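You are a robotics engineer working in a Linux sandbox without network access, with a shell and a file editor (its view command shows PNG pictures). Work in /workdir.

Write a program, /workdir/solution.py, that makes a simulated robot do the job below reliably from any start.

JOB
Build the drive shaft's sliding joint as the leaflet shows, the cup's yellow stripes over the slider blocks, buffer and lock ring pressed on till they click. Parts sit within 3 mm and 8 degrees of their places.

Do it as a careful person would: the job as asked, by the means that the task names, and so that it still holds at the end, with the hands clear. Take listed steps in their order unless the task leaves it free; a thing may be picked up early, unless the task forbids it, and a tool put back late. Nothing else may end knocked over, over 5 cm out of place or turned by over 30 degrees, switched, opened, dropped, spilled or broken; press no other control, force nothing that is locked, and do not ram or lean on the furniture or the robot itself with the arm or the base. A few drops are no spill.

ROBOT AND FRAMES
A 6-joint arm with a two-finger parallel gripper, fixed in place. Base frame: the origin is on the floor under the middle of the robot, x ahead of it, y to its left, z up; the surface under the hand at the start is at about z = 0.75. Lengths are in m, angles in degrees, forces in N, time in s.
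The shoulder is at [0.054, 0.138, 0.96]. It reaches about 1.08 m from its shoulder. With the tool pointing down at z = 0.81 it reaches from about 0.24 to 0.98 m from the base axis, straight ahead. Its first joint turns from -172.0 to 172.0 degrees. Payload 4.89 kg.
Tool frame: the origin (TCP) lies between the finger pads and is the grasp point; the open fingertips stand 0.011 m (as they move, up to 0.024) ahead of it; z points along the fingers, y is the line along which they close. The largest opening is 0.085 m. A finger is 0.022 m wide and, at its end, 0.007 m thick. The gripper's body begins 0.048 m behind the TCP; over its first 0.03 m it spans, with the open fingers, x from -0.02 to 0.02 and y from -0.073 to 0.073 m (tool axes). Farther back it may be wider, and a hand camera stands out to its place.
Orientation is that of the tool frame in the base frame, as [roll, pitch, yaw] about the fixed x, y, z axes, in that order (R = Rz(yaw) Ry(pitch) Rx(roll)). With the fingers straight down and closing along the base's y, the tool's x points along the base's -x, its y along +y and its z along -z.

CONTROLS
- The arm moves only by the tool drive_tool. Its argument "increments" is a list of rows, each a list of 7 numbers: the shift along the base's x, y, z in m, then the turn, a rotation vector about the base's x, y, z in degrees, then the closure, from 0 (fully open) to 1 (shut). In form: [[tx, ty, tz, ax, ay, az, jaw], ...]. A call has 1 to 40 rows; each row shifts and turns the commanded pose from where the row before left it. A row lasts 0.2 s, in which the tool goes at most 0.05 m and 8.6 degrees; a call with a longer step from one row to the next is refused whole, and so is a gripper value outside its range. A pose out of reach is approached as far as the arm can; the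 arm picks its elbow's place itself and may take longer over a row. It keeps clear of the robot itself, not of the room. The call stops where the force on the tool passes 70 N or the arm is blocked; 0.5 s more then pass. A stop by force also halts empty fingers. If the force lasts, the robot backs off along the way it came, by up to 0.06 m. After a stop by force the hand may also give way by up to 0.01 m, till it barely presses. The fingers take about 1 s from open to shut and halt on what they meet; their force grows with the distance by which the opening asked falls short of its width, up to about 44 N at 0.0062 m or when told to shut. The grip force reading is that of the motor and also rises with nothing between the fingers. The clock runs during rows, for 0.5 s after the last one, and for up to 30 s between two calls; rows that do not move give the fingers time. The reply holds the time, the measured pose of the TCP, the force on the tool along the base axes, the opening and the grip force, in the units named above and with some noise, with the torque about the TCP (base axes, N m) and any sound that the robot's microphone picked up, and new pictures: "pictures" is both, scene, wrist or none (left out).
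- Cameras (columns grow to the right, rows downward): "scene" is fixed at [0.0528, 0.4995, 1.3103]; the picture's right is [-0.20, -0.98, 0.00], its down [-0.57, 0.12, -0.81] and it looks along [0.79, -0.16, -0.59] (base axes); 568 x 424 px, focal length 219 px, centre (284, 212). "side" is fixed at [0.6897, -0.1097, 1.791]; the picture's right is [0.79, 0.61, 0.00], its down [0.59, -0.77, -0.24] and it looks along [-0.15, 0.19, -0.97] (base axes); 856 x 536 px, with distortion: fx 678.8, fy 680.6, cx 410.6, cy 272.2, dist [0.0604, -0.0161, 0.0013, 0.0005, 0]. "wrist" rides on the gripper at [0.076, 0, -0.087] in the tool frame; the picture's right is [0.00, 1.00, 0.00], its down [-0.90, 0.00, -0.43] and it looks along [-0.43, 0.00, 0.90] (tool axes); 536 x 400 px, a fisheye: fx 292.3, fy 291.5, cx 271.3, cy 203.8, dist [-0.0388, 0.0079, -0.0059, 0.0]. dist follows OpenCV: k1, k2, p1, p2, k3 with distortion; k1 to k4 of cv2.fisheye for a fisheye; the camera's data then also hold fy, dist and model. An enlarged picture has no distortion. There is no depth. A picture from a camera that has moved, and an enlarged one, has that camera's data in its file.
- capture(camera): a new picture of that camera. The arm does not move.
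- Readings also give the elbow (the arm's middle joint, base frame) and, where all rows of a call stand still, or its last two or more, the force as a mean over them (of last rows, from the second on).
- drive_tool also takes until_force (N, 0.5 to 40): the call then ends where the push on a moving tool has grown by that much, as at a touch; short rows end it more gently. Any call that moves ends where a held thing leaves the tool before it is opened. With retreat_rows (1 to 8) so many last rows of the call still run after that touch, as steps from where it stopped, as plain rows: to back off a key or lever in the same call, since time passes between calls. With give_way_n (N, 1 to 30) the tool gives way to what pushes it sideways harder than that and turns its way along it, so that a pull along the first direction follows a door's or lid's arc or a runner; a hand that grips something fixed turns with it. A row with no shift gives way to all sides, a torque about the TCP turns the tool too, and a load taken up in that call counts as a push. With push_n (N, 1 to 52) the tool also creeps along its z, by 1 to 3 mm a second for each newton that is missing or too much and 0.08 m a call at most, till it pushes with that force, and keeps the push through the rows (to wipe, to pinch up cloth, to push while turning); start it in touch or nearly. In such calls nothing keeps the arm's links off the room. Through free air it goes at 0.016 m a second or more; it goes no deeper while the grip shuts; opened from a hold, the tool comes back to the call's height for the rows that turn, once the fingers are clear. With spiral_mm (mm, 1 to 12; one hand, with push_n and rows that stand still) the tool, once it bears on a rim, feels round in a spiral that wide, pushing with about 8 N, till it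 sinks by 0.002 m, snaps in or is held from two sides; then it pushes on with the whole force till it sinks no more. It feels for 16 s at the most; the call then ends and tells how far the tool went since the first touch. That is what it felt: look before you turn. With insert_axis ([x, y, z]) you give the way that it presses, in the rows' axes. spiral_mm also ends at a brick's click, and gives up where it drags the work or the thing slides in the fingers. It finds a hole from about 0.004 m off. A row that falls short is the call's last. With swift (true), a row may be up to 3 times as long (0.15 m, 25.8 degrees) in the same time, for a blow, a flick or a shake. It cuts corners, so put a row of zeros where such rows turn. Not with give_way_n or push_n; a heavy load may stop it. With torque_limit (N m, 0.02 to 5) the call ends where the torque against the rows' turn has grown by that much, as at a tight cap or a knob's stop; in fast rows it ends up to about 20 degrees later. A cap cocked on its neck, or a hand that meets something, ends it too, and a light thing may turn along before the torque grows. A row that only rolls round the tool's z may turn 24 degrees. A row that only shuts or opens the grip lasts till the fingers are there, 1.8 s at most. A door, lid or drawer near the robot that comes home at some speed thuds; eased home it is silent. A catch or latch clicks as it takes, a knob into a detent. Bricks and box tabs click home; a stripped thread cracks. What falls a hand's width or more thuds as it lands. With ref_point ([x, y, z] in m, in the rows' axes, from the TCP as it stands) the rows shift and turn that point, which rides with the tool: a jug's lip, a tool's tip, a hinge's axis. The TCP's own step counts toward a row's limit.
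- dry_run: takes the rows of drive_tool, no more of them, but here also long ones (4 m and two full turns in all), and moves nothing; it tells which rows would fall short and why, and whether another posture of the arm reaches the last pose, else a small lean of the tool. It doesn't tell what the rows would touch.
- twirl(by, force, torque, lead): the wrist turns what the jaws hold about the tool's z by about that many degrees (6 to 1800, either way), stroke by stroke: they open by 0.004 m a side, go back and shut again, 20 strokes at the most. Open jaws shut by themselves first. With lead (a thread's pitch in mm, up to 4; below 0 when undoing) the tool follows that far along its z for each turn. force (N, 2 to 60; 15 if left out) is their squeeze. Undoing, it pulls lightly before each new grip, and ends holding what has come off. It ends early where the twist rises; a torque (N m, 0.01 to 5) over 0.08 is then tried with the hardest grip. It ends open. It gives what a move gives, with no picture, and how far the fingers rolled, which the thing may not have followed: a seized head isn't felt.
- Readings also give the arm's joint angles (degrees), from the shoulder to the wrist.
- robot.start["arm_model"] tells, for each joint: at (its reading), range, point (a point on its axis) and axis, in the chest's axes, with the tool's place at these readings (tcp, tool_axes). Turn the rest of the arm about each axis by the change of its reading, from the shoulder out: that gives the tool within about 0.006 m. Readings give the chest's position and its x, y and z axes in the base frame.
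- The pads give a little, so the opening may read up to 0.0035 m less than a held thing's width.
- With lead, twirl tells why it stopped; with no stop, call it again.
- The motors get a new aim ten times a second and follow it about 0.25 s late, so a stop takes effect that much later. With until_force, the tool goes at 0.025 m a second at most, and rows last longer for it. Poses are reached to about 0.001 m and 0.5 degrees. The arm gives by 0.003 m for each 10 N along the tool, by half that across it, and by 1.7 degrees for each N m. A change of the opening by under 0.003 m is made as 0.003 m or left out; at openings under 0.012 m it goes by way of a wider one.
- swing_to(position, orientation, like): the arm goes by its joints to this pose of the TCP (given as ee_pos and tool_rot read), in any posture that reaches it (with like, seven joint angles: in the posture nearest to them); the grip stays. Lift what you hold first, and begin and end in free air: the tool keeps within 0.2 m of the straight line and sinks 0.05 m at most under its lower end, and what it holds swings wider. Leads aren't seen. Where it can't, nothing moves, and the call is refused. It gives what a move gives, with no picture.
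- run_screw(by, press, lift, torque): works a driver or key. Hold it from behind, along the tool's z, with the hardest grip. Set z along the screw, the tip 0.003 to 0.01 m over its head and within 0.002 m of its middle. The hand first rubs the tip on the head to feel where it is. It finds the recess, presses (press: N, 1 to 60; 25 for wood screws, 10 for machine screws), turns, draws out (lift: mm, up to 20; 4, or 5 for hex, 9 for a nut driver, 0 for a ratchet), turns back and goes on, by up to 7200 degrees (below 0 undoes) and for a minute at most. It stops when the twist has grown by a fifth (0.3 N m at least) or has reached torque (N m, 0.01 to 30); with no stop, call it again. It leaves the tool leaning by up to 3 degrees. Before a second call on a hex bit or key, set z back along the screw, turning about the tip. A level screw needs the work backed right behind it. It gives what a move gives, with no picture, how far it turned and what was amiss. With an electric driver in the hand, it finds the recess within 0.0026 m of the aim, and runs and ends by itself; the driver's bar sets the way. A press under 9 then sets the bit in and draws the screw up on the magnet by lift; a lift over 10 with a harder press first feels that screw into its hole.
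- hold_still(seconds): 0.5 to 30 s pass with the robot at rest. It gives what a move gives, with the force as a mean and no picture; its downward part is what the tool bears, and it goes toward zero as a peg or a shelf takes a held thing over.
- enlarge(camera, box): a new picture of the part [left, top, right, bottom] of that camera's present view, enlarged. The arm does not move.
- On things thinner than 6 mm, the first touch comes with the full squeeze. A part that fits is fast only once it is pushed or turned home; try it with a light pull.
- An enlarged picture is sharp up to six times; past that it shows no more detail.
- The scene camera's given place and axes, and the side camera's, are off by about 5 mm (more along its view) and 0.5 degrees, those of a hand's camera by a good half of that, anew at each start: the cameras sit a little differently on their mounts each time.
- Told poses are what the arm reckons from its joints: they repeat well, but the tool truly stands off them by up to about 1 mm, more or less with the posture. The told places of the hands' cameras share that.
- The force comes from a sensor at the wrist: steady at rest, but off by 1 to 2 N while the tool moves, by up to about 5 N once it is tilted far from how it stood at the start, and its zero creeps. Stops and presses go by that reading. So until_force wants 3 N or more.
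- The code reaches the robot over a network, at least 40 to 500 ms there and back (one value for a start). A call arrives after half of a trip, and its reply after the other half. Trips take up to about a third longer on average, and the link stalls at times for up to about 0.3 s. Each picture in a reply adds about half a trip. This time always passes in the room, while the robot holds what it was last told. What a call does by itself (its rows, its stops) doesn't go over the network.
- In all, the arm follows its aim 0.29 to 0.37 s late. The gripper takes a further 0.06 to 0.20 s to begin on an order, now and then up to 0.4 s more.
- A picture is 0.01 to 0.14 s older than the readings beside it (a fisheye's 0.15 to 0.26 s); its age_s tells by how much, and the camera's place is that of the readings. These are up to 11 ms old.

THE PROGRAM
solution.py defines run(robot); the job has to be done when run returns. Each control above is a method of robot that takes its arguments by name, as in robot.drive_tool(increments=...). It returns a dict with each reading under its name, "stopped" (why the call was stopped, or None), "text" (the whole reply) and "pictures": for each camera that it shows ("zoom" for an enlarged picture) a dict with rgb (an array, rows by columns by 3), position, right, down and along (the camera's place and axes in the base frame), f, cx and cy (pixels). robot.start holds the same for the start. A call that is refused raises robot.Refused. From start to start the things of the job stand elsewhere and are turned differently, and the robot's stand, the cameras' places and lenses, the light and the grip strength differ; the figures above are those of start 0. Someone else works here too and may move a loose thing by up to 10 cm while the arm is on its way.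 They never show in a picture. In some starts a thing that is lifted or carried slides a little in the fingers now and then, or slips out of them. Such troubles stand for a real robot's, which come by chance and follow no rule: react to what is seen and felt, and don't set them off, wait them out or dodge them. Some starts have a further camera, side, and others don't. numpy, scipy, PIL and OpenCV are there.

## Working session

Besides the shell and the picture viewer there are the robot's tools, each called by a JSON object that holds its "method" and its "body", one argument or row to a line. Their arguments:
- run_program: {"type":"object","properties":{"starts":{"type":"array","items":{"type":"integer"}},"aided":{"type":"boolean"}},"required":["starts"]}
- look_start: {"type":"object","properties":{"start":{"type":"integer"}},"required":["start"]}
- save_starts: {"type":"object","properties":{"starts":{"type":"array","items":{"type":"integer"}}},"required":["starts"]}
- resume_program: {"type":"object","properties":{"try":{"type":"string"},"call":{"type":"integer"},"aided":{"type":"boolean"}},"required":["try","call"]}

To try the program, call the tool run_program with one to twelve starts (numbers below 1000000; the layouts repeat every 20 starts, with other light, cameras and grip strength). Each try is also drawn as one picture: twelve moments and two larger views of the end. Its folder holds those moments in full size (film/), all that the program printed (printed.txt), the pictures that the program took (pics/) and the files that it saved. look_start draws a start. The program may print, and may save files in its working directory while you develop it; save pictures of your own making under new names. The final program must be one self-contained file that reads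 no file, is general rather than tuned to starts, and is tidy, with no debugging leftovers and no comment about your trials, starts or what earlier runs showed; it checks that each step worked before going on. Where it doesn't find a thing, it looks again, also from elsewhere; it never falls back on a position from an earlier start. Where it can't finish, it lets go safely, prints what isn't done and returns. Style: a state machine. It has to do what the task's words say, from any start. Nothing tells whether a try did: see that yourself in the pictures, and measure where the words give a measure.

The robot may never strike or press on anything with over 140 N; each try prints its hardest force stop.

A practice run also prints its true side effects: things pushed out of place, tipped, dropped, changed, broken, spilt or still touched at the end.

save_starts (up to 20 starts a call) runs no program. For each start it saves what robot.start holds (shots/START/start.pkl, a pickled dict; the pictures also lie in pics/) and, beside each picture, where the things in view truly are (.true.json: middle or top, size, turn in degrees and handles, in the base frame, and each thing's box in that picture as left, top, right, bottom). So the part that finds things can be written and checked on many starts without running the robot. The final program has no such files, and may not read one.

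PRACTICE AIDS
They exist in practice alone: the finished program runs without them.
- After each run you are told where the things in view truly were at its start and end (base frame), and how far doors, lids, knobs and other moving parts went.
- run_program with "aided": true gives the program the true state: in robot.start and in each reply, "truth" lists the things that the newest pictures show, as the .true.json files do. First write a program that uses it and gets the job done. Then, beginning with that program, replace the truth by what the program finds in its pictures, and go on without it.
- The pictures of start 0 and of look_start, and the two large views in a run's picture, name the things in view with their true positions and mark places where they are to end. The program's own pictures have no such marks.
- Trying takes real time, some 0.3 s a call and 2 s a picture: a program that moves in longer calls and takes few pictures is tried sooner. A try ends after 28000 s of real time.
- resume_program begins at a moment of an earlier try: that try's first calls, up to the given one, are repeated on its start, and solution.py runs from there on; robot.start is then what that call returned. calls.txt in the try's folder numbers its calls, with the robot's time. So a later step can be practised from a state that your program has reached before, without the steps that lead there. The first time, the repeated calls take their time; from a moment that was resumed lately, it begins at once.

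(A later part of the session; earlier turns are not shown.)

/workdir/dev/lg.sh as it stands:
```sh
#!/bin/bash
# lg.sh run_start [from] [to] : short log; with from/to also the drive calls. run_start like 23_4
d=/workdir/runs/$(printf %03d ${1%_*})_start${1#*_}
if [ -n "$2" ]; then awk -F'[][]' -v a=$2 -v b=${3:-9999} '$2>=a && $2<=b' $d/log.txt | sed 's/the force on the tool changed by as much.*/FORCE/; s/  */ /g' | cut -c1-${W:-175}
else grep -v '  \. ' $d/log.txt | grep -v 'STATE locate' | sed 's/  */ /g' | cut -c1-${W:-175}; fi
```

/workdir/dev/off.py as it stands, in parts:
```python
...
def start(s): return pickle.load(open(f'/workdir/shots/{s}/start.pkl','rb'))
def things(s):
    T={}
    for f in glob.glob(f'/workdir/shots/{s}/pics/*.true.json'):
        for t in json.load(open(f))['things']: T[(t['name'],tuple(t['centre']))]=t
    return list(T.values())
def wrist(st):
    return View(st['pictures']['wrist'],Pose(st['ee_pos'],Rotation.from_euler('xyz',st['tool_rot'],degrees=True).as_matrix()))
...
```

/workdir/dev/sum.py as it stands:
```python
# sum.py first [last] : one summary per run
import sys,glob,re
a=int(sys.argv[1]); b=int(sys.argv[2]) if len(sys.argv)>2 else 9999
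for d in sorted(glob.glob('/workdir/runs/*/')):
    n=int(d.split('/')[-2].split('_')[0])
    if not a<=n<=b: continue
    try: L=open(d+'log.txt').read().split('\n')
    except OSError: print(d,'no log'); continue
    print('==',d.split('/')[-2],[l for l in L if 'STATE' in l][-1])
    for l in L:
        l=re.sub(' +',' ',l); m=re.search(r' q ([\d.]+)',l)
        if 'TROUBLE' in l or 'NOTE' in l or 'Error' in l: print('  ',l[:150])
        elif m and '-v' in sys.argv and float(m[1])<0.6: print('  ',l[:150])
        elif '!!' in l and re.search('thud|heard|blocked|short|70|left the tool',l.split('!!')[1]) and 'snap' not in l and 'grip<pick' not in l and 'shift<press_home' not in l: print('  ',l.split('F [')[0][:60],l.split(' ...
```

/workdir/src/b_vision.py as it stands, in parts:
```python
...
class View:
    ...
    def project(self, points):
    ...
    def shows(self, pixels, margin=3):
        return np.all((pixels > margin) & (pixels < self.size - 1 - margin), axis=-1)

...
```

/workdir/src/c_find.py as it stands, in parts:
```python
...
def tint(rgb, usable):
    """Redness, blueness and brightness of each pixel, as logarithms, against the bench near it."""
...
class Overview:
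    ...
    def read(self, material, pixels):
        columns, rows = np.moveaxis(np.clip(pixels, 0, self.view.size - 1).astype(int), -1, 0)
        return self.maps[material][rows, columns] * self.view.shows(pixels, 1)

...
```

```bash
cd /workdir && cp -r src keep/src_v2d && python3 dev/sum.py 38 | cut -c1-170 | head -120
```

```text
== 038_start41 [269] STATE give_up boot t545 cpu30
   [82] . follow<_follow2<travel<seat_part [175.2 290.2 84.8] [  stopped in row 8: the held thing left the tool; the commanded pose is now the m
   [82] TROUBLE Setback the arm was stopped: stopped in row 8: the held thing left the tool; the commanded pose is now the measured one
   [269] TROUBLE Impasse no good grip was had on the boot
== 038_start62 [635] STATE give_up bearing t1332 cpu76
   [105] NOTE dropping cross pin [ 1.6 81.2 36.5]
   [107] TROUBLE Setback dropped on purpose
   [188] NOTE fill True [78, 92, 74] 0.81 [73, 76, 60] 0.79 [67, 58, 22] 0.39 [76, 66, 27] 0.41 [np.float64(-1.0)]
   [204] TROUBLE Setback the right slider block is not where it was
   [316] NOTE fill True [89, 102, 77] 0.75 [76, 57, 21] 0.37 [74, 65, 22] 0.34 [68, 66, 23] 0.35 [np.float64(1.0)]
   [335] TROUBLE Setback the buffer has moved
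   [355] NOTE dropping buffer [ 84.4 -88.1 68. ]
   [357] TROUBLE Setback dropped on purpose
   [409] NOTE blocks [ -0.6 16. 120.2] [ 0.6 -16.1 120.4] rolls -0.3 -1.3 line 92.3
   [422] NOTE dropping cup [ 70.2 127.3 61.8]
   [424] TROUBLE Setback dropped on purpose
   [430] TROUBLE Setback the cup slipped out of the fingers
   [467] TROUBLE Setback the cup would not go on
   [486] NOTE blocks [ -0.2 16.3 120.7] [ 0.5 -16.6 120.5] rolls 0.4 0.9 line 91.2
   [558] NOTE dropping bearing [ -0.3 0.8 198.4]
   [560] TROUBLE Setback dropped on purpose
   [635] TROUBLE Impasse the bearing was not found
== 038_start63 [457] STATE give_up band t1050 cpu63
   [118] NOTE dropping cross pin [-0.7 80.8 34.8]
   [120] TROUBLE Setback dropped on purpose
   [135] TROUBLE Setback the cross pin has moved
   [197] NOTE fill True [129, 145, 119] 0.82 [117, 127, 106] 0.84 [112, 97, 42] 0.44 [124, 107, 48] 0.45 [np.float64(0.0)]
   [221] NOTE dropping right slider block [ 24. 77.6 129.3]
   [222] . grip<_follow2<travel<hang_block [ 18.1 76. 147.5] [1  heard: thud
   [223] TROUBLE Setback dropped on purpose
   [280] NOTE fill True [134, 154, 114] 0.74 [123, 83, 20] 0.25 [110, 102, 38] 0.38 [112, 103, 39] 0.39 [np.float64(2.0)]
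   [334] NOTE blocks [ -0.6 16.3 120.5] [ 0.7 -15.8 120.3] rolls -1.1 -0.6 line 92.4
   [382] NOTE dropping band [-37.3 82.2 185.1]
   [383] . grip<_follow2<travel<seat_part [-34.4 82.7 204.1] [1  heard: thud
   [384] TROUBLE Setback dropped on purpose
   [385] . rest<recover [-34.4 82.7 204.1] [179.8, -34.8, -169.  heard: thud
   [457] TROUBLE Impasse the band was not found
== 038_start64 [560] STATE finish  t1057 cpu44
   [130] NOTE dropping left slider block [-76.4 107. 30.9]
   [132] TROUBLE Setback dropped on purpose
   [168] NOTE fill True [124, 142, 113] 0.80 [111, 121, 96] 0.80 [100, 90, 36] 0.41 [115, 103, 43] 0.42 [np.float64(0.0)]
   [191] NOTE dropping right slider block [-84.2 86.6 94.9]
   [193] TROUBLE Setback dropped on purpose
   [249] NOTE fill True [119, 141, 103] 0.73 [101, 68, 12] 0.19 [94, 92, 32] 0.36 [93, 90, 32] 0.36 [np.float64(2.0)]
   [270] NOTE dropping buffer [-61.4 9. 125.3]
   [271] . grip<_follow2<travel<seat_part [-60.6 8.3 146.1] [-1  heard: thud
   [272] TROUBLE Setback dropped on purpose
   [359] NOTE blocks [ -0.8 16. 120.6] [ 0.6 -16. 120.5] rolls -0.5 -1.2 line 92.5
   [407] NOTE dropping band [ 1. 95.1 169.8]
   [408] . grip<_follow2<travel<seat_part [ 4.2 95.8 188.7] [17  heard: thud
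   [409] TROUBLE Setback dropped on purpose
   [450] NOTE dropping bearing [-10.2 -28. 197.9]
   [452] TROUBLE Setback dropped on purpose
   [517] . follow<_follow2<travel<seat_part [ 26.9 -142.7 63.5]  stopped in row 14: the held thing left the tool; the commanded pose is now the 
   [517] TROUBLE Setback the arm was stopped: stopped in row 14: the held thing left the tool; the commanded pose is now the measured one
== 038_start65 [672] STATE finish  t1286 cpu54
   [83] NOTE dropping boot [ 55.1 184.1 47.1]
   [85] TROUBLE Setback dropped on purpose
   [123] TROUBLE Setback the fingers missed the boot
   [169] . follow<_follow2<travel<seat_part [-62.2 101. 105.9]   stopped in row 8: the held thing left the tool; the commanded pose is now the m
   [169] TROUBLE Setback the arm was stopped: stopped in row 8: the held thing left the tool; the commanded pose is now the measured one
   [186] . follow<_follow2<travel<seat_part [-54.4 86.7 134.2]   stopped in row 9: the held thing left the tool; the commanded pose is now the m
   [186] TROUBLE Setback the arm was stopped: stopped in row 9: the held thing left the tool; the commanded pose is now the measured one
   [274] NOTE fill False [82, 47, 9] 0.21 [82, 52, 15] 0.30 [98, 82, 35] 0.43 [114, 94, 39] 0.41 [np.float64(-7.0)]
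   [275] TROUBLE Setback the left slider block missed the pin
   [325] NOTE fill True [106, 112, 83] 0.74 [97, 92, 67] 0.73 [91, 72, 26] 0.36 [102, 82, 31] 0.38 [np.float64(-0.0)]
   [352] NOTE dropping right slider block [-43.9 21.5 159.8]
   [353] . grip<_follow2<travel<hang_block [-48.8 20.4 177.3] [  heard: thud
   [354] TROUBLE Setback dropped on purpose
   [412] NOTE fill True [121, 130, 88] 0.68 [110, 106, 67] 0.63 [93, 81, 26] 0.32 [89, 78, 24] 0.32 [np.float64(1.0)]
   [467] NOTE blocks [ -0.8 16.3 120.6] [ 0.4 -16. 120.3] rolls -0.3 1.1 line 92.2
   [514] NOTE dropping band [ 23.1 -3.5 197.9]
   [515] . grip<_follow2<travel<seat_part [ 25.4 -4.3 216.7] [-  heard: thud
   [516] TROUBLE Setback dropped on purpose
   [582] NOTE dropping bearing [ -46.6 -127.3 68.6]
   [584] TROUBLE Setback dropped on purpose
== 038_start66 [503] STATE give_up band t1059 cpu72
   [81] NOTE dropping boot [ 7.1 108.7 89.9]
   [83] TROUBLE Setback dropped on purpose
   [165] NOTE fill True [110, 123, 106] 0.86 [156, 115, 58] 0.51 [104, 93, 41] 0.45 [117, 103, 48] 0.46 [np.float64(-1.0)]
   [207] NOTE fill True [136, 160, 122] 0.76 [113, 117, 79] 0.67 [103, 100, 38] 0.39 [99, 96, 37] 0.39 [np.float64(1.0)]
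   [229] NOTE dropping buffer [-32.7 -67.3 148. ]
   [230] . grip<_follow2<travel<seat_part [-32.3 -67.4 168. ] [  heard: thud
   [231] TROUBLE Setback dropped on purpose
   [315] . shift<unload<press_home [ 0.2 -0.1 169.1] [-179.9, 0  stopped in row 5: the held thing left the tool; the commanded pose is now the m
   [324] NOTE blocks [ -0.6 15.9 120.4] [ 0.6 -16.1 120.7] rolls 0.4 -3.8 line 92.1
   [344] NOTE blocks [ -0.6 16.1 120.8] [ 0.1 -16. 120.8] rolls 0.6 -1.8 line 91.2
   [356] NOTE dropping cup [-27.2 -49.1 199.8]
   [357] . grip<_follow2<travel<seat_cup [-27.1 -49.7 210.8] [-  heard: thud, thud, thud
   [358] TROUBLE Setback dropped on purpose
   [428] NOTE dropping band [ 1.5 -9.4 196.1]
   [430] TROUBLE Setback dropped on purpose
   [503] TROUBLE Impasse the band was not found
== 038_start70 [693] STATE finish  t1565 cpu62
   [80] TROUBLE Setback the fingers missed the boot
   [98] NOTE dropping boot [ 71. 30.3 180.1]
   [99] . grip<_follow2<travel<seat_part [ 72.2 29.8 211.3] [18  heard: thud
   [100] TROUBLE Setback dropped on purpose
   [117] TROUBLE Setback the fingers missed the boot
   [185] TROUBLE Setback the fingers missed the boot
   [229] TROUBLE Setback the cross pin does not sit well in the fingers
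   [302] NOTE fill True [122, 141, 116] 0.82 [107, 121, 102] 0.84 [113, 97, 43] 0.44 [115, 101, 45] 0.45 [np.float64(-0.0)]
   [329] NOTE dropping right slider block [ 37.9 62.1 125.9]
   [330] . grip<_follow2<travel<hang_block [ 32.9 59.9 144.7] [  heard: thud
   [331] TROUBLE Setback dropped on purpose
   [388] NOTE fill True [128, 144, 112] 0.78 [113, 76, 18] 0.24 [102, 93, 37] 0.40 [100, 92, 36] 0.39 [np.float64(2.0)]
   [411] NOTE dropping buffer [ 70.9 -102.7 75. ]
   [413] TROUBLE Setback dropped on purpose
   [456] . shift<unload<press_home [ -1.5 0. 169.1] [-179.6, 0.  stopped in row 5: the held thing left the tool; the commanded pose is now the m
   [465] NOTE blocks [ -0.9 15.9 120.2] [ 0.3 -16.2 120.4] rolls 0.5 0.5 line 92.1
   [509] NOTE dropping band [ 90.5 287.8 28.1]
   [511] TROUBLE Setback dropped on purpose
   [551] NOTE dropping bearing [ -0.8 8.9 198.1]
   [552] . grip<_follow2<travel<seat_part [ -1.2 8.3 216.9] [17  heard: thud
   [553] TROUBLE Setback dropped on purpose
   [644] . follow<_follow2<travel<seat_part [ 26.1 -133.8 61.3]  stopped in row 15: the held thing left the tool; the commanded pose is now the 
   [644] TROUBLE Setback the arm was stopped: stopped in row 15: the held thing left the tool; the commanded pose is now the measured one
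== 038_start72 [779] STATE give_up lock ring t1533 cpu112
   [122] NOTE dropping cross pin [ -6.5 203. 76.4]
   [124] TROUBLE Setback dropped on purpose
```

```bash
cd /workdir && W=200 dev/lg.sh 38_72 650 700
```

```text
[650] fit o204_ring_exam q 0.42 p [ 789.1 -251.4 751.9] moved [ 3.5 -1.6 0. ] rot [-0. 0. -0.] err [4.1, -1.4, -12.1] yaw -90 tilt 0
[650] fit o205_ring_exam q 0.89 p [ 785.3 -250. 763.9] moved [-0.3 -0.2 0. ] rot [-0. -0. -0.] err [0.3, 0.0, -0.1] yaw -90 tilt 0
[650] STATE pick lock ring t1232 cpu65
[651] . follow<_follow2<move<place [ 54.1 -281.2 96.1] [179.9, 0.2, 159.8] F [ 0.6 -0.5 0.2] w38.3 g0 
[652] . shift<place<pick [ 54.2 -279.6 96.2] [179.9, 0.2, 159.8] F [ 0.4 -0.5 0.1] w38.3 g0 
[653] . shift<place<pick [ 53.9 -281.2 96.2] [179.9, 0.2, 159.8] F [ 0.7 -0.5 0.1] w38.3 g0 
[654] . shift<place<pick [ 54. -279.7 96.1] [179.9, 0.2, 159.8] F [ 0.6 -0.9 0. ] w38.3 g0 
[655] . feel<pick [ 54.1 -281. 55.4] [179.9, 0.2, 159.8] F [ 0.3 -0.3 0.1] w38.3 g0 
[656] fit o206_ring_conf q 0.94 p [ 785.6 -249.9 763.8] moved [ 0.3 0.1 -0.2] rot [0. 0. 0.] err [0.6, 0.1, -0.2] yaw -90 tilt 0
[657] . feel<pick [ 54.6 -280.4 36.5] [179.9, 0.2, 159.8] F [-0.2 -0.8 0. ] w38.3 g0 
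[658] fit o207_ring_conf q 0.96 p [ 785.5 -249.9 763.4] moved [ 0.2 0. -0.6] rot [0. 0. 0.] err [0.5, 0.1, -0.6] yaw -90 tilt 0
[659] . grip<pick [ 54.5 -280.3 36.1] [179.9, 0.2, 159.8] F [ 0.3 -0.7 0.1] w28.1 g33 
[660] fit o208_ring_meas q 0.90 p [ 785.3 -250. 763.9] moved [ 0. -0. 0.] rot [-0. 0.1 0. ] err [0.3, 0.0, -0.1] yaw -90 tilt 0
[660] STATE seat_part lock ring t1246 cpu65
[661] . follow<_follow2<travel<seat_part [ 14.1 -75.3 215.7] [180.0, 0.1, 174.5] F [ 0.3 -0.4 -0.5] w28.1 g33 
[661] NOTE dropping lock ring [ 14. -75.2 193.6]
[662] . grip<_follow2<travel<seat_part [ 14.1 -75.3 215.7] [180.0, 0.1, 174.4] F [ 0.3 -0.4 -0.4] w38.3 g0 !! heard: thud
[663] . _follow2<travel<seat_part [ 14.1 -75.3 215.7] [180.0, 0.1, 174.5] F [ 0.3 -0.4 -0.5] w18.5 g0 
[663] TROUBLE Setback dropped on purpose
[663] STATE recover lock ring t1256 cpu65
[664] . rest<recover [ 14. -75.3 215.7] [180.0, 0.1, 174.5] F [ 0.3 -0.4 -0.4] w18.5 g0 
[665] . grip<recover [ 14.1 -75.3 215.7] [180.0, 0.1, 174.5] F [ 0.3 -0.4 -0.5] w36.3 g0 
[666] . shift<back_off<recover [ 13.8 -75.2 266. ] [180.0, 0.1, 174.4] F [ 0.3 -0.6 -0.2] w36.3 g0 
[666] STATE locate lock ring t1261 cpu65
[667] . follow<_follow2<travel<overlook [-10.2 -75.1 333.5] [179.9, 0.2, 179.6] F [ 0.5 -0.6 -0.1] w85.1 g0 
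[669] . follow<_follow2<travel<search [-32.6 -68.1 232.8] [179.8, 0.2, 176.5] F [ 0.9 -0.6 -0.1] w85.1 g0 
[670] fit o209_ring_exam q 0.46 p [745.9 -39.6 751.9] moved [2.8 1.2 0. ] rot [ 0. -0. -0.] err [1.9, -0.6, -5.1] yaw 68 tilt 158
[670] fit o210_ring_exam q 0.96 p [744.7 -39.6 755.3] moved [2. 1.8 0.6] rot [ 4.7 8.5 -102.2] err [0.7, -0.6, -1.7] yaw 68 tilt 158
[670] fit o211_ring_exam q 0.92 p [743.7 -39.5 758. ] moved [ 1.5 2. -0.3] rot [ -3.9 -5. -88.7] err [-0.3, -0.5, 1.0] yaw 68 tilt 158
[670] fit o212_ring_exam q 0.37 p [744.8 -40.3 755.9] moved [1.6 0.4 0. ] rot [ 0. -0. -0.] err [0.8, -1.3, -1.1] yaw 68 tilt 158
[670] fit o213_ring_exam q 0.94 p [743.6 -39.5 758. ] moved [ 0.9 1.9 -0.6] rot [ 6.5 7.4 -91.5] err [-0.4, -0.5, 1.0] yaw 68 tilt 158
[670] fit o214_ring_exam q 0.90 p [742.6 -39.5 760.6] moved [ 0.4 2.1 -1.7] rot [ -5.1 -3.3 -90.7] err [-1.4, -0.5, 3.6] yaw 68 tilt 158
[670] fit o215_ring_exam q 0.45 p [743.2 -39.8 759.9] moved [ 0. 1. -0.] rot [ 0. -0. 0.] err [-0.8, -0.8, 2.9] yaw 68 tilt 158
[670] fit o216_ring_exam q 0.88 p [742.6 -39.5 760.6] moved [-0.1 2. -2.1] rot [ 6.5 8.7 -91.1] err [-1.4, -0.5, 3.6] yaw 68 tilt 158
[670] fit o217_ring_exam q 0.82 p [741.3 -39.5 764. ] moved [-0.9 2.1 -2.3] rot [ -3.5 -2.1 -86.8] err [-2.7, -0.5, 7.0] yaw 68 tilt 158
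[670] fit o218_ring_exam q 0.38 p [741.8 -40.6 763.9] moved [-1.3 0.1 0. ] rot [ 0. -0. -0.] err [-2.2, -1.6, 6.9] yaw 68 tilt 158
[670] fit o219_ring_exam q 0.75 p [740.7 -39.7 765.3] moved [-2.1 1.8 -1.4] rot [ 5.5 8.9 -82.9] err [-3.3, -0.7, 8.3] yaw 68 tilt 158
[670] fit o220_ring_exam q 0.62 p [738.6 -39.5 770. ] moved [-3.7 2.1 -0.3] rot [ -3.7 -2.2 -86.7] err [-5.4, -0.5, 13.0] yaw 68 tilt 158
[670] STATE approach lock ring t1267 cpu69
[671] . follow<_follow2<travel<hover [ 13.3 -81.8 89.9] [179.9, 32.3, -93.5] F [ 1.8 -0.3 1. ] w38.3 g0 
[672] fit o221_ring_exam q 0.37 p [744.2 -39.6 751.9] moved [-0.5 0. -0. ] rot [-0. -0. 0.] err [0.2, -0.6, -5.1] yaw 68 tilt 158
[672] fit o222_ring_exam q 0.50 p [744.3 -36.6 755.2] moved [0. 3.6 0.4] rot [ 3.6 1. -80.9] err [0.3, 2.4, -1.8] yaw 68 tilt 158
[672] fit o223_ring_exam q 0.99 p [744.2 -39.5 756.9] moved [ 0.4 0.8 -1.4] rot [ -2.3 -7.1 -83.1] err [0.2, -0.5, -0.1] yaw 68 tilt 158
[672] fit o224_ring_exam q 0.37 p [744.3 -41.2 755.8] moved [-0.4 -1.6 -0.1] rot [0. 0. 0.] err [0.3, -2.2, -1.2] yaw 68 tilt 158
[672] fit o225_ring_exam q 0.51 p [744.3 -37.6 756.2] moved [-0. 2.5 -2.6] rot [ 2.6 0.1 -80.9] err [0.3, 1.4, -0.8] yaw 68 tilt 158
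[672] fit o226_ring_exam q 0.98 p [744.2 -39.7 757.1] moved [ 0.4 0.6 -5.3] rot [ -0.5 -9.1 -77.5] err [0.2, -0.7, 0.1] yaw 68 tilt 158
[672] fit o227_ring_exam q 0.28 p [743.9 -46.3 759.7] moved [-0.8 -6.7 -0.2] rot [ 0. 0. -0.] err [-0.1, -7.3, 2.7] yaw 68 tilt 158
[672] fit o228_ring_exam q 0.99 p [744.2 -39.9 757.2] moved [-0.1 0.4 -5.5] rot [ 4.7 10.3 -101.6] err [0.2, -0.9, 0.2] yaw 68 tilt 158
[672] fit o229_ring_exam q 0.39 p [744.1 -46.3 762.7] moved [-0.1 -5.9 -3.6] rot [ -2.4 -1. -66.3] err [0.1, -7.3, 5.7] yaw 68 tilt 158
[672] fit o230_ring_exam q 0.22 p [743.6 -48.2 763.7] moved [-1.1 -8.5 -0.2] rot [ 0. 0. -0.] err [-0.4, -9.2, 6.7] yaw 68 tilt 158
[672] fit o231_ring_exam q 0.99 p [744.2 -40.2 757.5] moved [-0.1 0.2 -9.2] rot [ 5.2 9.1 -98.3] err [0.2, -1.2, 0.5] yaw 68 tilt 158
[672] fit o232_ring_exam q 0.34 p [742.9 -49.3 766.5] moved [-1.2 -8.8 -3.7] rot [ -1.2 0.2 -70.8] err [-1.1, -10.3, 9.5] yaw 68 tilt 158
[672] STATE pick lock ring t1276 cpu71
[673] . follow<_follow2<move<place [ 12.9 -81.2 91.6] [179.8, 32.2, -90.2] F [ 2.4 -0.4 1.2] w38.3 g0 
[674] . shift<place<pick [ 14.3 -80.9 91.7] [179.8, 32.2, -90.2] F [ 1.9 -0.3 1.2] w38.3 g0 
[675] . shift<place<pick [ 13.7 -82.1 91.7] [179.8, 32.2, -90.2] F [ 2.1 -0.1 1.1] w38.3 g0 
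[676] . shift<place<pick [ 13.6 -80.5 91.9] [179.8, 32.2, -90.2] F [ 2.2 -0.3 0.6] w38.3 g0 
[677] . feel<pick [ 13. -80. 50.8] [179.8, 32.2, -90.2] F [ 1.8 -0.4 1.5] w38.3 g0 
[678] . feel<pick [ 13.8 -80.7 31.8] [179.8, 32.2, -90.2] F [ 2. -0.6 1.1] w38.3 g0 
[679] . grip<pick [ 13.8 -80.8 32.2] [179.8, 32.2, -90.2] F [ 1.8 -0.8 1.7] w17.5 g0 
[679] TROUBLE Setback the fingers missed the lock ring
[679] STATE recover lock ring t1291 cpu71
[680] . rest<recover [ 13.8 -80.8 32.2] [179.8, 32.2, -90.2] F [ 1.9 -0.9 1.9] w17.5 g0 
[681] . grip<recover [ 13.8 -80.8 32.2] [179.8, 32.2, -90.2] F [ 1.9 -0.6 1.2] w36.3 g0 
[682] . shift<back_off<recover [ 14. -80.9 81.8] [179.8, 32.2, -90.2] F [ 1.9 -0.2 0.9] w36.3 g0 
[682] STATE locate lock ring t1295 cpu71
[683] . follow<_follow2<travel<overlook [ -9.8 -69. 333.4] [180.0, 0.0, 179.8] F [ 0.3 -1. -0.1] w85.1 g0 
[685] . follow<_follow2<travel<search [-31.5 -67.6 232.8] [180.0, 0.0, 176.6] F [ 0.6 -1. 0. ] w85.1 g0 
[686] fit o233_ring_exam q 0.44 p [746.3 -39.3 751.9] moved [2.5 1.3 0. ] rot [ 0. -0. 0.] err [2.3, -0.3, -5.1] yaw 69 tilt 158
[686] fit o234_ring_exam q 0.96 p [745.1 -39.3 755.3] moved [1.7 2. 0.6] rot [ 6.2 7. -95.4] err [1.1, -0.3, -1.7] yaw 69 tilt 158
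[686] fit o235_ring_exam q 0.89 p [744. -39.3 758.2] moved [ 1.1 2.1 -0.1] rot [ -1.8 -5.9 -82.7] err [-0.0, -0.3, 1.2] yaw 69 tilt 158
[686] fit o236_ring_exam q 0.36 p [744.8 -40.5 755.9] moved [1. 0.1 0. ] rot [ 0. -0. -0.] err [0.8, -1.5, -1.1] yaw 69 tilt 158
[686] fit o237_ring_exam q 0.94 p [744. -39.3 758. ] moved [ 0.6 2. -0.7] rot [ 8. 5.9 -84.7] err [0.0, -0.3, 1.0] yaw 69 tilt 158
[686] fit o238_ring_exam q 0.89 p [743.1 -39.3 760.5] moved [ 0.2 2.1 -1.8] rot [ -3.8 -3.2 -87.4] err [-0.9, -0.3, 3.5] yaw 69 tilt 158
[686] fit o239_ring_exam q 0.38 p [743.3 -40.9 759.9] moved [-0.5 -0.3 0. ] rot [ 0. -0. -0.] err [-0.7, -1.9, 2.9] yaw 69 tilt 158
[686] fit o240_ring_exam q 0.87 p [743. -39.2 760.5] moved [-0.4 2.1 -2.2] rot [ 7.9 7.2 -84.2] err [-1.0, -0.2, 3.5] yaw 69 tilt 158
[686] fit o241_ring_exam q 0.86 p [741.8 -39.2 763.9] moved [-1.2 2.2 -2.4] rot [ -5.6 -0.1 -92. ] err [-2.2, -0.2, 6.9] yaw 69 tilt 158
[686] fit o242_ring_exam q 0.37 p [742.1 -40.5 763.9] moved [-1.7 0.1 0. ] rot [ 0. -0. -0.] err [-1.9, -1.5, 6.9] yaw 69 tilt 158
[686] fit o243_ring_exam q 0.75 p [741.2 -39.5 765.2] moved [-2.4 1.8 -1.5] rot [ 5.3 9.1 -82.8] err [-2.8, -0.5, 8.2] yaw 69 tilt 158
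[686] fit o244_ring_exam q 0.60 p [739.3 -39.3 769.4] moved [-3.6 2.2 -0.9] rot [ -5.5 0.4 -91.6] err [-4.7, -0.3, 12.4] yaw 69 tilt 158
[686] STATE approach lock ring t1304 cpu73
[687] . follow<_follow2<travel<hover [ 14.1 -79.7 90.5] [179.9, 32.0, -93.0] F [ 1.8 -0.4 1.3] w38.0 g0 
[688] fit o245_ring_exam q 0.29 p [745. -39.2 751.9] moved [-0.1 0.1 0. ] rot [ 0. 0. -0.] err [1.0, -0.2, -5.1] yaw 69 tilt 158
[688] fit o246_ring_exam q 0.51 p [744.5 -36.6 755.4] moved [-0.1 3.3 0.7] rot [ 1.9 2.8 -91.7] err [0.5, 2.4, -1.6] yaw 69 tilt 158
[688] fit o247_ring_exam q 1.00 p [744.5 -39.3 756.9] moved [ 0.3 0.8 -1.4] rot [ -4.1 -5.2 -88.6] err [0.5, -0.3, -0.1] yaw 69 tilt 158
[688] fit o248_ring_exam q 0.32 p [744.6 -42.7 756. ] moved [-0.5 -3.4 0.1] rot [ 0. -0. -0.] err [0.6, -3.7, -1.0] yaw 69 tilt 158
[688] fit o249_ring_exam q 0.51 p [744.5 -37.5 756.4] moved [-0.2 2.3 -2.4] rot [ 1.8 0.9 -84.3] err [0.5, 1.5, -0.6] yaw 69 tilt 158
[688] fit o250_ring_exam q 1.00 p [744.4 -39.5 757.1] moved [ 0.3 0.6 -5.2] rot [ -2.4 -7.2 -83.1] err [0.4, -0.5, 0.1] yaw 69 tilt 158
[688] fit o251_ring_exam q 0.31 p [744.3 -45.9 759.8] moved [-0.8 -6.6 -0.1] rot [ 0. -0. -0.] err [0.3, -6.9, 2.8] yaw 69 tilt 158
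[688] fit o252_ring_exam q 0.99 p [744.4 -39.6 757.3] moved [-0.2 0.4 -5.4] rot [ 7.8 7. -88.1] err [0.4, -0.6, 0.3] yaw 69 tilt 158
[688] fit o253_ring_exam q 0.39 p [744.4 -46. 762.9] moved [-0.1 -5.9 -3.4] rot [ -3.7 0. -68.5] err [0.4, -7.0, 5.9] yaw 69 tilt 158
[688] fit o254_ring_exam q 0.21 p [744.1 -47.5 763.7] moved [-1. -8.2 -0.2] rot [-0. 0. 0.] err [0.1, -8.5, 6.7] yaw 69 tilt 158
[688] fit o255_ring_exam q 0.99 p [744.4 -39.9 757.5] moved [-0.2 0.2 -9.2] rot [ 7.6 6.7 -88.1] err [0.4, -0.9, 0.5] yaw 69 tilt 158
[688] fit o256_ring_exam q 0.34 p [744.4 -49.8 766.3] moved [-0.4 -9.7 -3.9] rot [ -1.8 3.2 -60.3] err [0.4, -10.8, 9.3] yaw 69 tilt 158
[689] . follow<_follow2<travel<hover [ 14.3 -74.9 90.3] [-180.0, -0.1, -90.4] F [ 0.5 -0.9 0.2] w38.0 g0 
[690] fit o257_ring_exam q 0.33 p [744.2 -37.7 752. ] moved [-0.3 1.6 0.1] rot [ 0. -0. -0.] err [0.2, 1.3, -5.0] yaw 69 tilt 158
[690] fit o258_ring_exam q 0.86 p [744.6 -39.6 757.5] moved [0.6 0.4 2.9] rot [ 6.5 7.1 -91.5] err [0.6, -0.6, 0.5] yaw 69 tilt 158
[690] fit o259_ring_exam q 0.98 p [744.6 -39.6 757.9] moved [ 1.1 0.5 -0.4] rot [ -2.2 0.1 -94.3] err [0.6, -0.6, 0.9] yaw 69 tilt 158
[690] fit o260_ring_exam q 0.36 p [744.6 -38.8 756.1] moved [0.1 0.5 0.2] rot [ 0. -0. -0.] err [0.6, 0.2, -0.9] yaw 69 tilt 158
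[690] fit o261_ring_exam q 0.87 p [744.7 -40. 758.2] moved [ 0.7 -0.2 -0.5] rot [ 3.4 3.3 -100.1] err [0.7, -1.0, 1.2] yaw 69 tilt 158
[690] fit o262_ring_exam q 0.97 p [744.6 -39.9 758.6] moved [ 1. 0.4 -3.5] rot [ 1.9 2.2 -87.7] err [0.6, -0.9, 1.6] yaw 69 tilt 158
[690] fit o263_ring_exam q 0.37 p [744.6 -40.4 759.6] moved [ 0.1 -1.2 -0.3] rot [-0. -0. 0.] err [0.6, -1.4, 2.6] yaw 69 tilt 158
[690] fit o264_ring_exam q 0.76 p [744.6 -40.6 759.3] moved [ 0.6 -0.8 -3.4] rot [ 5.5 -1.2 -70.3] err [0.6, -1.6, 2.3] yaw 69 tilt 158
[690] fit o265_ring_exam q 0.91 p [744.5 -39.9 758.4] moved [ 0.8 0.2 -7.8] rot [ 7.3 -9.3 -56. ] err [0.5, -0.9, 1.4] yaw 69 tilt 158
[690] fit o266_ring_exam q 0.34 p [744.2 -42. 763.8] moved [-0.3 -2.7 -0.1] rot [-0. 0. 0.] err [0.2, -3.0, 6.8] yaw 69 tilt 158
[690] fit o267_ring_exam q 0.47 p [744.6 -43. 764.1] moved [ 0.8 -3.4 -2.7] rot [ -0.7 2. -135.2] err [0.6, -4.0, 7.1] yaw 69 tilt 158
[690] fit o268_ring_exam q 0.35 p [744.5 -45.6 768.8] moved [ 1.6 -5.9 -1.6] rot [ -6. -3.7 -141.3] err [0.5, -6.6, 11.8] yaw 69 tilt 158
[691] . follow<_follow2<travel<hover [ 14.2 -80.1 92.9] [179.7, 31.8, -91.8] F [ 1.9 -0.5 1.1] w38.0 g0 
[692] fit o269_ring_exam q 0.32 p [745.2 -39.6 752. ] moved [0.6 0.1 0. ] rot [-0. 0. -0.] err [1.2, -0.6, -5.0] yaw 69 tilt 158
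[692] fit o270_ring_exam q 0.51 p [744.9 -36.7 755.2] moved [0.7 3.4 0.5] rot [ 2.6 1.8 -88.2] err [0.9, 2.3, -1.8] yaw 69 tilt 158
[692] fit o271_ring_exam q 0.99 p [744.9 -39.3 756.8] moved [ 1.2 1.1 -1.6] rot [ -1.2 -7.9 -80.4] err [0.9, -0.3, -0.2] yaw 69 tilt 158
[692] fit o272_ring_exam q 0.38 p [745. -42.9 756. ] moved [ 0.4 -3.3 0.1] rot [ 0. -0. -0.] err [1.0, -3.9, -1.0] yaw 69 tilt 158
[692] fit o273_ring_exam q 0.51 p [744.9 -37.6 756.2] moved [ 0.7 2.5 -2.5] rot [ 1.7 0.8 -88.3] err [0.9, 1.4, -0.8] yaw 69 tilt 158
[692] fit o274_ring_exam q 0.99 p [744.9 -39.5 757. ] moved [ 1.2 0.8 -5.3] rot [ 0.4 -9.9 -74.7] err [0.9, -0.5, -0.0] yaw 69 tilt 158
[692] fit o275_ring_exam q 0.20 p [744.3 -46.9 759.8] moved [-0.3 -7.3 -0.1] rot [-0. 0. 0.] err [0.3, -7.9, 2.8] yaw 69 tilt 158
[692] fit o276_ring_exam q 0.99 p [744.9 -39.7 757.1] moved [ 0.7 0.7 -5.6] rot [ 8.5 6.1 -84.7] err [0.9, -0.7, 0.1] yaw 69 tilt 158
[692] fit o277_ring_exam q 0.39 p [745. -46.4 763.2] moved [ 0.9 -6. -3. ] rot [ -1.9 -0.9 -62.7] err [1.0, -7.4, 6.2] yaw 69 tilt 158
[692] fit o278_ring_exam q 0.16 p [744.9 -46.9 763.8] moved [ 0.3 -7.2 -0.2] rot [0. 0. 0.] err [0.9, -7.9, 6.8] yaw 69 tilt 158
[692] fit o279_ring_exam q 0.99 p [744.9 -40. 757.4] moved [ 0.7 0.3 -9.2] rot [ 4.5 9.9 -101.7] err [0.9, -1.0, 0.4] yaw 69 tilt 158
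[692] fit o280_ring_exam q 0.38 p [744.1 -49.6 765.6] moved [ 0.7 -9.2 -4.7] rot [ -4.4 -2.3 -111.4] err [0.1, -10.6, 8.6] yaw 69 tilt 158
[693] . follow<_follow2<travel<hover [ 14.6 -75. 89.5] [179.8, -0.1, -90.0] F [ 0.4 -0.8 0.4] w38.0 g0 
[693] STATE pick lock ring t1328 cpu79
[694] . follow<_follow2<move<place [ 14.6 -75. 89.5] [179.8, -0.1, -90.0] F [ 0.3 -0.8 0.6] w38.0 g0 
[695] . shift<place<pick [ 14.7 -76.4 89.6] [179.8, -0.1, -90.0] F [-0.1 -0.5 0.7] w38.0 g0 
[696] . feel<pick [ 14.7 -75.9 67.2] [179.8, 0.2, -90.0] F [-0.5 -1.4 2.2] w38.0 g0 !! stopped in row 9: FORCE
[696] TROUBLE Setback something is in the way at the lock ring
[696] STATE recover lock ring t1333 cpu79
[697] . rest<recover [ 14.7 -75.9 67.2] [179.8, 0.1, -90.0] F [ 0.1 -1.6 1.8] w38.0 g0 
[698] . grip<recover [ 14.7 -75.9 67.3] [179.8, 0.2, -90.0] F [ 0.3 -1.2 0.8] w45.9 g0 
[699] . shift<back_off<recover [ 14.4 -75.9 116.6] [179.8, 0.1, -90.0] F [ 0.4 -1.1 -0.4] w45.9 g0 
[699] STATE locate lock ring t1338 cpu79
[700] . follow<_follow2<travel<overlook [ -9. -69.8 333.2] [179.7, -0.1, 180.0] F [ 0.4 -0.6 0.2] w84.8 g0 
```

```bash
cd /workdir && cat > /tmp/t6.py <<'E'
exec(open('/workdir/dev/off.py').read())
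for s in range(0,20):
    st=start(s); v=wrist(st)
    usable=np.ones(v.rgb.shape[:2],bool); usable[300:]=False
    red,blue,light=tint(v.rgb,usable)
    out=[]
    for t in things(s):
        if any(k in t['name'] for k in('boot','lens')):
            u=v.project(np.array(t['centre']))
            if v.shows(u,25) and u[1]<290:
                c,r=u.astype(int); w=(slice(r-10,r+10),slice(c-10,c+10)); d=light[w]<-0.6
                if d.sum()>20: out.append('%s %d %s'%(t['name'],d.sum(),np.percentile(red[w][d],[10,50,90])))
    print(s,out)
E
python3 /tmp/t6.py; W=200 dev/lg.sh 38_73 | grep -v ' fit ' | head -40
```

```text
0 []
1 []
2 []
3 ['rubber boot 361 [0.1  0.21 0.24]', 'amber lens 98 [0.6  0.76 0.86]']
4 ['rubber boot 364 [0.07 0.23 0.26]']
5 ['boot band 400 [0.12 0.14 0.16]']
6 ['rubber boot 397 [0.1  0.17 0.22]']
7 ['rubber boot 399 [0.12 0.18 0.23]']
8 ['rubber boot 246 [0.07 0.12 0.16]']
9 ['rubber boot 247 [0.04 0.09 0.16]']
10 ['rubber boot 355 [0.13 0.21 0.26]']
11 ['rubber boot 400 [0.14 0.2  0.24]']
12 ['rubber boot 370 [0.19 0.22 0.23]']
13 ['rubber boot 333 [0.12 0.17 0.24]']
14 ['rubber boot 397 [0.1  0.2  0.23]']
15 ['rubber boot 196 [0.2  0.23 0.25]']
16 ['rubber boot 398 [0.06 0.14 0.19]']
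17 ['rubber boot 272 [0.06 0.13 0.19]']
18 ['rubber boot 372 [0.17 0.21 0.24]']
19 ['rubber boot 221 [0.08 0.18 0.22]']
[0] STATE find_fixture boot t0 cpu0
[5] STATE calibrate boot t6 cpu1
[32] F [679.7 30.2 749.3] 0.14 mount [4.2 2.5 3.1 3.5 1. 4.9]
[32] STATE take_stock boot t50 cpu2
[70] STATE approach boot t140 cpu11
[72] STATE pick boot t145 cpu11
[79] STATE seat_part boot t155 cpu12
[80] NOTE dropping boot [-42.1 -45.6 179.2]
[82] TROUBLE Setback dropped on purpose
[82] STATE recover boot t163 cpu12
[117] STATE approach boot t249 cpu30
[119] TROUBLE Setback the boot is not where it was
[119] STATE recover boot t256 cpu30
[126] STATE approach boot t269 cpu32
[128] STATE pick boot t274 cpu33
[132] STATE set_down boot t284 cpu33
[144] STATE approach boot t312 cpu34
[146] TROUBLE Setback the boot is not where it was
[146] STATE recover boot t317 cpu35
[153] STATE approach boot t332 cpu35
[155] TROUBLE Setback the boot is not where it was
[155] STATE recover boot t337 cpu36
[162] STATE approach boot t350 cpu37
[164] TROUBLE Setback the boot is not where it was
[164] STATE recover boot t356 cpu38
[171] STATE approach boot t370 cpu39
[173] TROUBLE Setback the boot is not where it was
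[173] STATE recover boot t375 cpu39
[180] STATE approach boot t389 cpu40
[182] TROUBLE Setback the boot is not where it was
[182] STATE recover boot t394 cpu41
[189] STATE approach boot t408 cpu42
[191] TROUBLE Setback the boot is not where it was
[191] STATE recover boot t413 cpu43
[198] STATE approach boot t427 cpu44
[200] TROUBLE Setback the boot is not where it was
[200] STATE give_up boot t433 cpu44
```

```bash
cd /workdir && W=200 dev/lg.sh 38_62 556 575; W=200 dev/lg.sh 38_66 426 445; ls runs/038_start62/*.st | tail -8; ls runs/038_start66/*.st | tail -8
```

```text
[556] . grip<pick [92. -1.2 23.9] [-179.9, -0.1, -179.8] F [ 0. -0.3 0.7] w41.5 g35 
[557] fit o145_bearing_meas q 0.96 p [ 566.8 -525. 755.3] moved [-0.2 0. -0. ] rot [ 0. -0. 0.] err [0.8, 1.0, -0.7] yaw 145 tilt 0
[557] STATE seat_part bearing t1159 cpu56
[558] . follow<_follow2<travel<seat_part [ -0.4 0.8 216.8] [-180.0, -0.1, 135.3] F [ 0.4 -0.2 -0.6] w41.5 g35 
[558] NOTE dropping bearing [ -0.3 0.8 198.4]
[559] . grip<_follow2<travel<seat_part [ -0.4 0.8 216.8] [-180.0, -0.1, 135.3] F [ 0.5 -0.2 -0. ] w51.9 g0 
[560] . _follow2<travel<seat_part [ -0.5 0.7 216.8] [-180.0, -0.1, 135.3] F [ 0.4 -0.2 0.1] w31.9 g0 
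[560] TROUBLE Setback dropped on purpose
[560] STATE recover bearing t1171 cpu56
[561] . rest<recover [ -0.5 0.7 216.8] [-180.0, -0.1, 135.3] F [ 0.4 -0.2 0.1] w31.9 g0 
[562] . grip<recover [ -0.4 0.8 216.8] [-180.0, -0.1, 135.3] F [ 0.4 -0.2 0.1] w49.9 g0 
[563] . shift<back_off<recover [ -1.2 0.7 266.7] [-180.0, -0.1, 135.3] F [ 0.2 -0.2 0.2] w49.9 g0 
[563] STATE look_at_shaft bearing t1176 cpu56
[564] . follow<_follow2<travel<find_on_shaft [-42.5 -0.7 256.8] [-179.9, 19.9, 135.3] F [ 0.1 0.3 -1.2] w84.7 g0 
[565] fit o146_bearing_find q 0.48 p [ 502. -459.2 918.4] moved [-0.2 -1.2 7.9] rot [ 0.1 -0.2 0. ] err [0.0, -0.2, -0.6] yaw 97 tilt 8
[565] STATE locate bearing t1180 cpu56
[566] . follow<_follow2<travel<overlook [-25.1 0.3 333.7] [-179.9, 0.1, 135.2] F [-0. 0.3 0.4] w84.7 g0 
[568] . follow<_follow2<travel<search [ 33.2 2.7 232.7] [-179.9, 0.0, 134.2] F [ 0.4 -0.2 0.2] w84.7 g0 
[569] fit o147_bearing_exam q 0.21 p [ 535.5 -499.2 755.6] moved [-24. 14.1 -0.2] rot [-0. -0. -0.] err [33.5, -40.2, -163.4] yaw 97 tilt 8
[569] fit o148_bearing_exam q 0.23 p [ 537.4 -499.5 757.7] moved [-19.6 12.9 -3. ] rot [ 0.8 -1.4 136.4] err [35.4, -40.5, -161.3] yaw 97 tilt 8
[570] . follow<_follow2<travel<search [ 54.2 19.9 232.6] [-179.9, 0.0, 135.5] F [ 0.3 0.1 -0.1] w84.7 g0 
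[571] fit o149_bearing_exam q 0.03 p [ 552.3 -516.7 755.6] moved [-35.2 -1.4 -0.2] rot [0. 0. 0.] err [50.3, -57.7, -163.4] yaw 97 tilt 8
[571] fit o150_bearing_exam q 0.04 p [ 551. -515. 758.1] moved [-35.3 1.8 -2.6] rot [ 0. 0.1 -80. ] err [49.0, -56.0, -160.9] yaw 97 tilt 8
[572] . follow<_follow2<travel<search [ 58.2 -8.1 232.9] [-179.9, -0.1, 133.2] F [ 0.4 -0.1 0.1] w84.7 g0 
[573] fit o151_bearing_exam q 0.03 p [ 555.7 -516.1 755.6] moved [-13.8 23.2 -0.2] rot [0. 0. 0.] err [53.7, -57.1, -163.4] yaw 97 tilt 8
[573] fit o152_bearing_exam q 0.04 p [ 599.3 -548.8 763.4] moved [ 32. -10.7 2.7] rot [ 0.1 0. 124. ] err [97.3, -89.8, -155.6] yaw 97 tilt 8
[574] . follow<_follow2<travel<search [ 47.2 -26.8 232.7] [-179.9, -0.1, 131.8] F [ 0.4 -0. 0.1] w84.7 g0 
[575] fit o153_bearing_exam q 0.04 p [ 545.4 -516.4 755.6] moved [-2.1 28.9 -0.2] rot [-0. -0. -0.] err [43.4, -57.4, -163.4] yaw 97 tilt 8
[575] fit o154_bearing_exam q 0.07 p [ 541.2 -517.5 758.2] moved [-6.1 28.6 -2.5] rot [ 0.8 0. -28.4] err [39.2, -58.5, -160.8] yaw 97 tilt 8
[426] . grip<pick [ 49.9 -161.1 22.9] [-180.0, -35.0, -179.4] F [-0.1 1.3 -1.2] w60.8 g18 
[427] fit o129_band_meas q 0.83 p [626. -31.2 753.8] moved [-0.1 0.1 -0. ] rot [-0. -0. -0.] err [-0.0, -0.2, -1.2] yaw -41 tilt 0
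[427] STATE seat_part band t869 cpu42
[428] . follow<_follow2<travel<seat_part [ 4.7 -9.4 215.2] [-180.0, -35.0, -179.4] F [-0.5 1.4 -1.5] w60.8 g18 
[428] NOTE dropping band [ 1.5 -9.4 196.1]
[429] . grip<_follow2<travel<seat_part [ 4.7 -9.5 215.2] [-180.0, -35.0, -179.4] F [-0.6 1.2 -1.1] w70.7 g0 
[430] . _follow2<travel<seat_part [ 4.7 -9.5 215.2] [-180.0, -35.0, -179.4] F [-0.6 1.2 -1.1] w56.8 g0 
[430] TROUBLE Setback dropped on purpose
[430] STATE recover band t879 cpu42
[431] . rest<recover [ 4.7 -9.5 215.2] [-180.0, -35.0, -179.4] F [-0.6 1.2 -1.1] w56.8 g0 
[432] . grip<recover [ 4.7 -9.5 215.2] [-180.0, -35.0, -179.4] F [-0.6 1.2 -1.1] w68.8 g0 
[433] . shift<back_off<recover [ 4.7 -9.3 265.4] [-180.0, -35.0, -179.4] F [-0.1 1.5 -1.2] w68.8 g0 
[433] STATE look_at_shaft band t885 cpu42
[434] . follow<_follow2<travel<find_on_shaft [-42. 0.7 223.4] [-179.5, 19.9, -179.4] F [-0.5 0.6 0.5] w84.8 g0 
[435] fit o130_band_find q 0.58 p [578.9 130.1 843.8] moved [-0.4 0.8 -6.5] rot [-0.1 0.1 -0. ] err [-2.1, 6.1, -46.2] yaw -33 tilt 39
[435] STATE locate band t889 cpu43
[436] . follow<_follow2<travel<overlook [-23.2 -9.3 332.8] [-179.9, 0.0, -179.5] F [-0.7 0.8 -0.2] w84.8 g0 
[438] . follow<_follow2<travel<search [ 13.3 -249.4 226.1] [-179.7, 0.1, 167.9] F [-0.2 0.9 -0. ] w84.8 g0 
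[439] fit o131_band_exam q 0.15 p [ 637.5 -134.8 754.4] moved [ 0.6 -5.5 0. ] rot [ 0. -0. -0.] err [56.5, -258.8, -135.6] yaw -33 tilt 39
[439] fit o132_band_exam q 0.20 p [ 630.4 -142.1 761.3] moved [ -6.6 -13.2 -0.2] rot [-3.4 1.8 5.8] err [49.4, -266.1, -128.7] yaw -33 tilt 39
[439] fit o133_band_exam q 0.11 p [ 620.8 -142. 758.2] moved [-16.1 -12.7 -0.1] rot [0. 0. 0.] err [39.8, -266.0, -131.8] yaw -33 tilt 39
[439] fit o134_band_exam q 0.16 p [ 629.2 -140.2 765.1] moved [ -7.9 -11.1 -0.4] rot [-1.4 1.9 4.7] err [48.2, -264.2, -124.9] yaw -33 tilt 39
[439] fit o135_band_exam q 0.12 p [ 635.6 -133.2 762.3] moved [-1.2 -3.9 -0. ] rot [ 0. -0. -0.] err [54.6, -257.2, -127.7] yaw -33 tilt 39
[439] fit o136_band_exam q 0.16 p [ 627.8 -138.6 768.8] moved [-9.1 -9. -0.7] rot [ 1.4 0.5 -12.7] err [46.8, -262.6, -121.2] yaw -33 tilt 39
[439] fit o137_band_exam q 0.08 p [ 618.1 -140. 766.2] moved [-18.8 -10.7 -0.1] rot [ 0. -0. -0.] err [37.1, -264.0, -123.8] yaw -33 tilt 39
[439] fit o138_band_exam q 0.20 p [ 627.6 -131.9 772.6] moved [-9.4 -2.3 -0.9] rot [ 1.9 1.4 -9. ] err [46.6, -255.9, -117.4] yaw -33 tilt 39
[440] . follow<_follow2<travel<search [-96.7 259.8 226. ] [-179.7, -0.3, -137.2] F [-0.3 1.3 -0.3] w84.8 g0 
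[441] fit o139_band_exam q 0.09 p [519.4 390.1 754.2] moved [ 2.5 -28.6 -0.1] rot [-0. -0. -0.] err [-61.6, 266.1, -135.8] yaw -33 tilt 39
[441] fit o140_band_exam q 0.13 p [516.9 415.6 761.4] moved [ 0.3 -3.7 -0.2] rot [-0.4 -0.7 32.3] err [-64.1, 291.6, -128.6] yaw -33 tilt 39
[441] fit o141_band_exam q 0.09 p [517.9 389. 758.2] moved [ 1. -29.7 -0.1] rot [-0. 0. 0.] err [-63.1, 265.0, -131.8] yaw -33 tilt 39
[441] fit o142_band_exam q 0.13 p [515.3 414.3 765.2] moved [-1.3 -5.2 -0.4] rot [-0.6 0.6 44.2] err [-65.7, 290.3, -124.8] yaw -33 tilt 39
[441] fit o143_band_exam q 0.09 p [516.3 388.1 762.2] moved [ -0.6 -30.6 -0.1] rot [0. 0. 0.] err [-64.7, 264.1, -127.8] yaw -33 tilt 39
[441] fit o144_band_exam q 0.12 p [513.8 413.9 769. ] moved [-2.9 -5.5 -0.6] rot [-0.1 0.5 43.9] err [-67.2, 289.9, -121.0] yaw -33 tilt 39
[441] fit o145_band_exam q 0.08 p [514.8 387.1 766.2] moved [ -2.1 -31.6 -0.2] rot [0. 0. 0.] err [-66.2, 263.1, -123.8] yaw -33 tilt 39
[441] fit o146_band_exam q 0.11 p [512.7 414.7 773. ] moved [-4.1 -4.3 -0.6] rot [-0.5 -1. 16.4] err [-68.3, 290.7, -117.0] yaw -33 tilt 39
[442] . follow<_follow2<travel<search [-84.2 213.8 225.8] [-179.8, -0.3, -141.3] F [-0.8 1. -0.5] w84.8 g0 
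[443] fit o147_band_exam q 0.11 p [542.2 389.6 754.5] moved [11.3 18.9 0.1] rot [-0. 0. 0.] err [-38.8, 265.6, -135.5] yaw -33 tilt 39
[443] fit o148_band_exam q 0.12 p [538.8 388.7 763.3] moved [ 8.7 17. 1.8] rot [-0.8 -0.3 72.4] err [-42.2, 264.7, -126.7] yaw -33 tilt 39
[443] fit o149_band_exam q 0.12 p [541.2 388. 758.5] moved [10.3 17.3 0.1] rot [-0. 0. 0.] err [-39.8, 264.0, -131.5] yaw -33 tilt 39
[443] fit o150_band_exam q 0.13 p [538.3 387.3 767.2] moved [ 8.2 15.7 1.6] rot [ 1.1 -1.2 75.9] err [-42.7, 263.3, -122.8] yaw -33 tilt 39
[443] fit o151_band_exam q 0.12 p [540.2 386.4 762.5] moved [ 9.3 15.7 0.1] rot [-0. 0. 0.] err [-40.8, 262.4, -127.5] yaw -33 tilt 39
[443] fit o152_band_exam q 0.13 p [537.9 384.9 771.1] moved [ 8. 13.4 1.4] rot [ 0.8 -3.4 76.8] err [-43.1, 260.9, -118.9] yaw -33 tilt 39
[443] fit o153_band_exam q 0.10 p [539.2 384.7 766.4] moved [ 8.3 14. 0.1] rot [-0. 0. 0.] err [-41.8, 260.7, -123.6] yaw -33 tilt 39
[443] fit o154_band_exam q 0.12 p [535. 383.6 774.8] moved [ 4.8 12.1 1.1] rot [ 0.8 -2.1 64.3] err [-46.0, 259.6, -115.2] yaw -33 tilt 39
[444] . follow<_follow2<travel<overlook [-164.7 -318.6 332.8] [-179.7, 0.1, -179.3] F [-0.3 -0. -0.1] w84.8 g0 
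runs/038_start62/s547_approach.st
runs/038_start62/s547_locate.st
runs/038_start62/s549_pick.st
runs/038_start62/s557_seat_part.st
runs/038_start62/s560_recover.st
runs/038_start62/s563_look_at_shaft.st
runs/038_start62/s565_locate.st
runs/038_start62/s635_give_up.st
runs/038_start66/s417_approach.st
runs/038_start66/s417_locate.st
runs/038_start66/s419_pick.st
runs/038_start66/s427_seat_part.st
runs/038_start66/s430_recover.st
runs/038_start66/s433_look_at_shaft.st
runs/038_start66/s435_locate.st
runs/038_start66/s503_give_up.st
```

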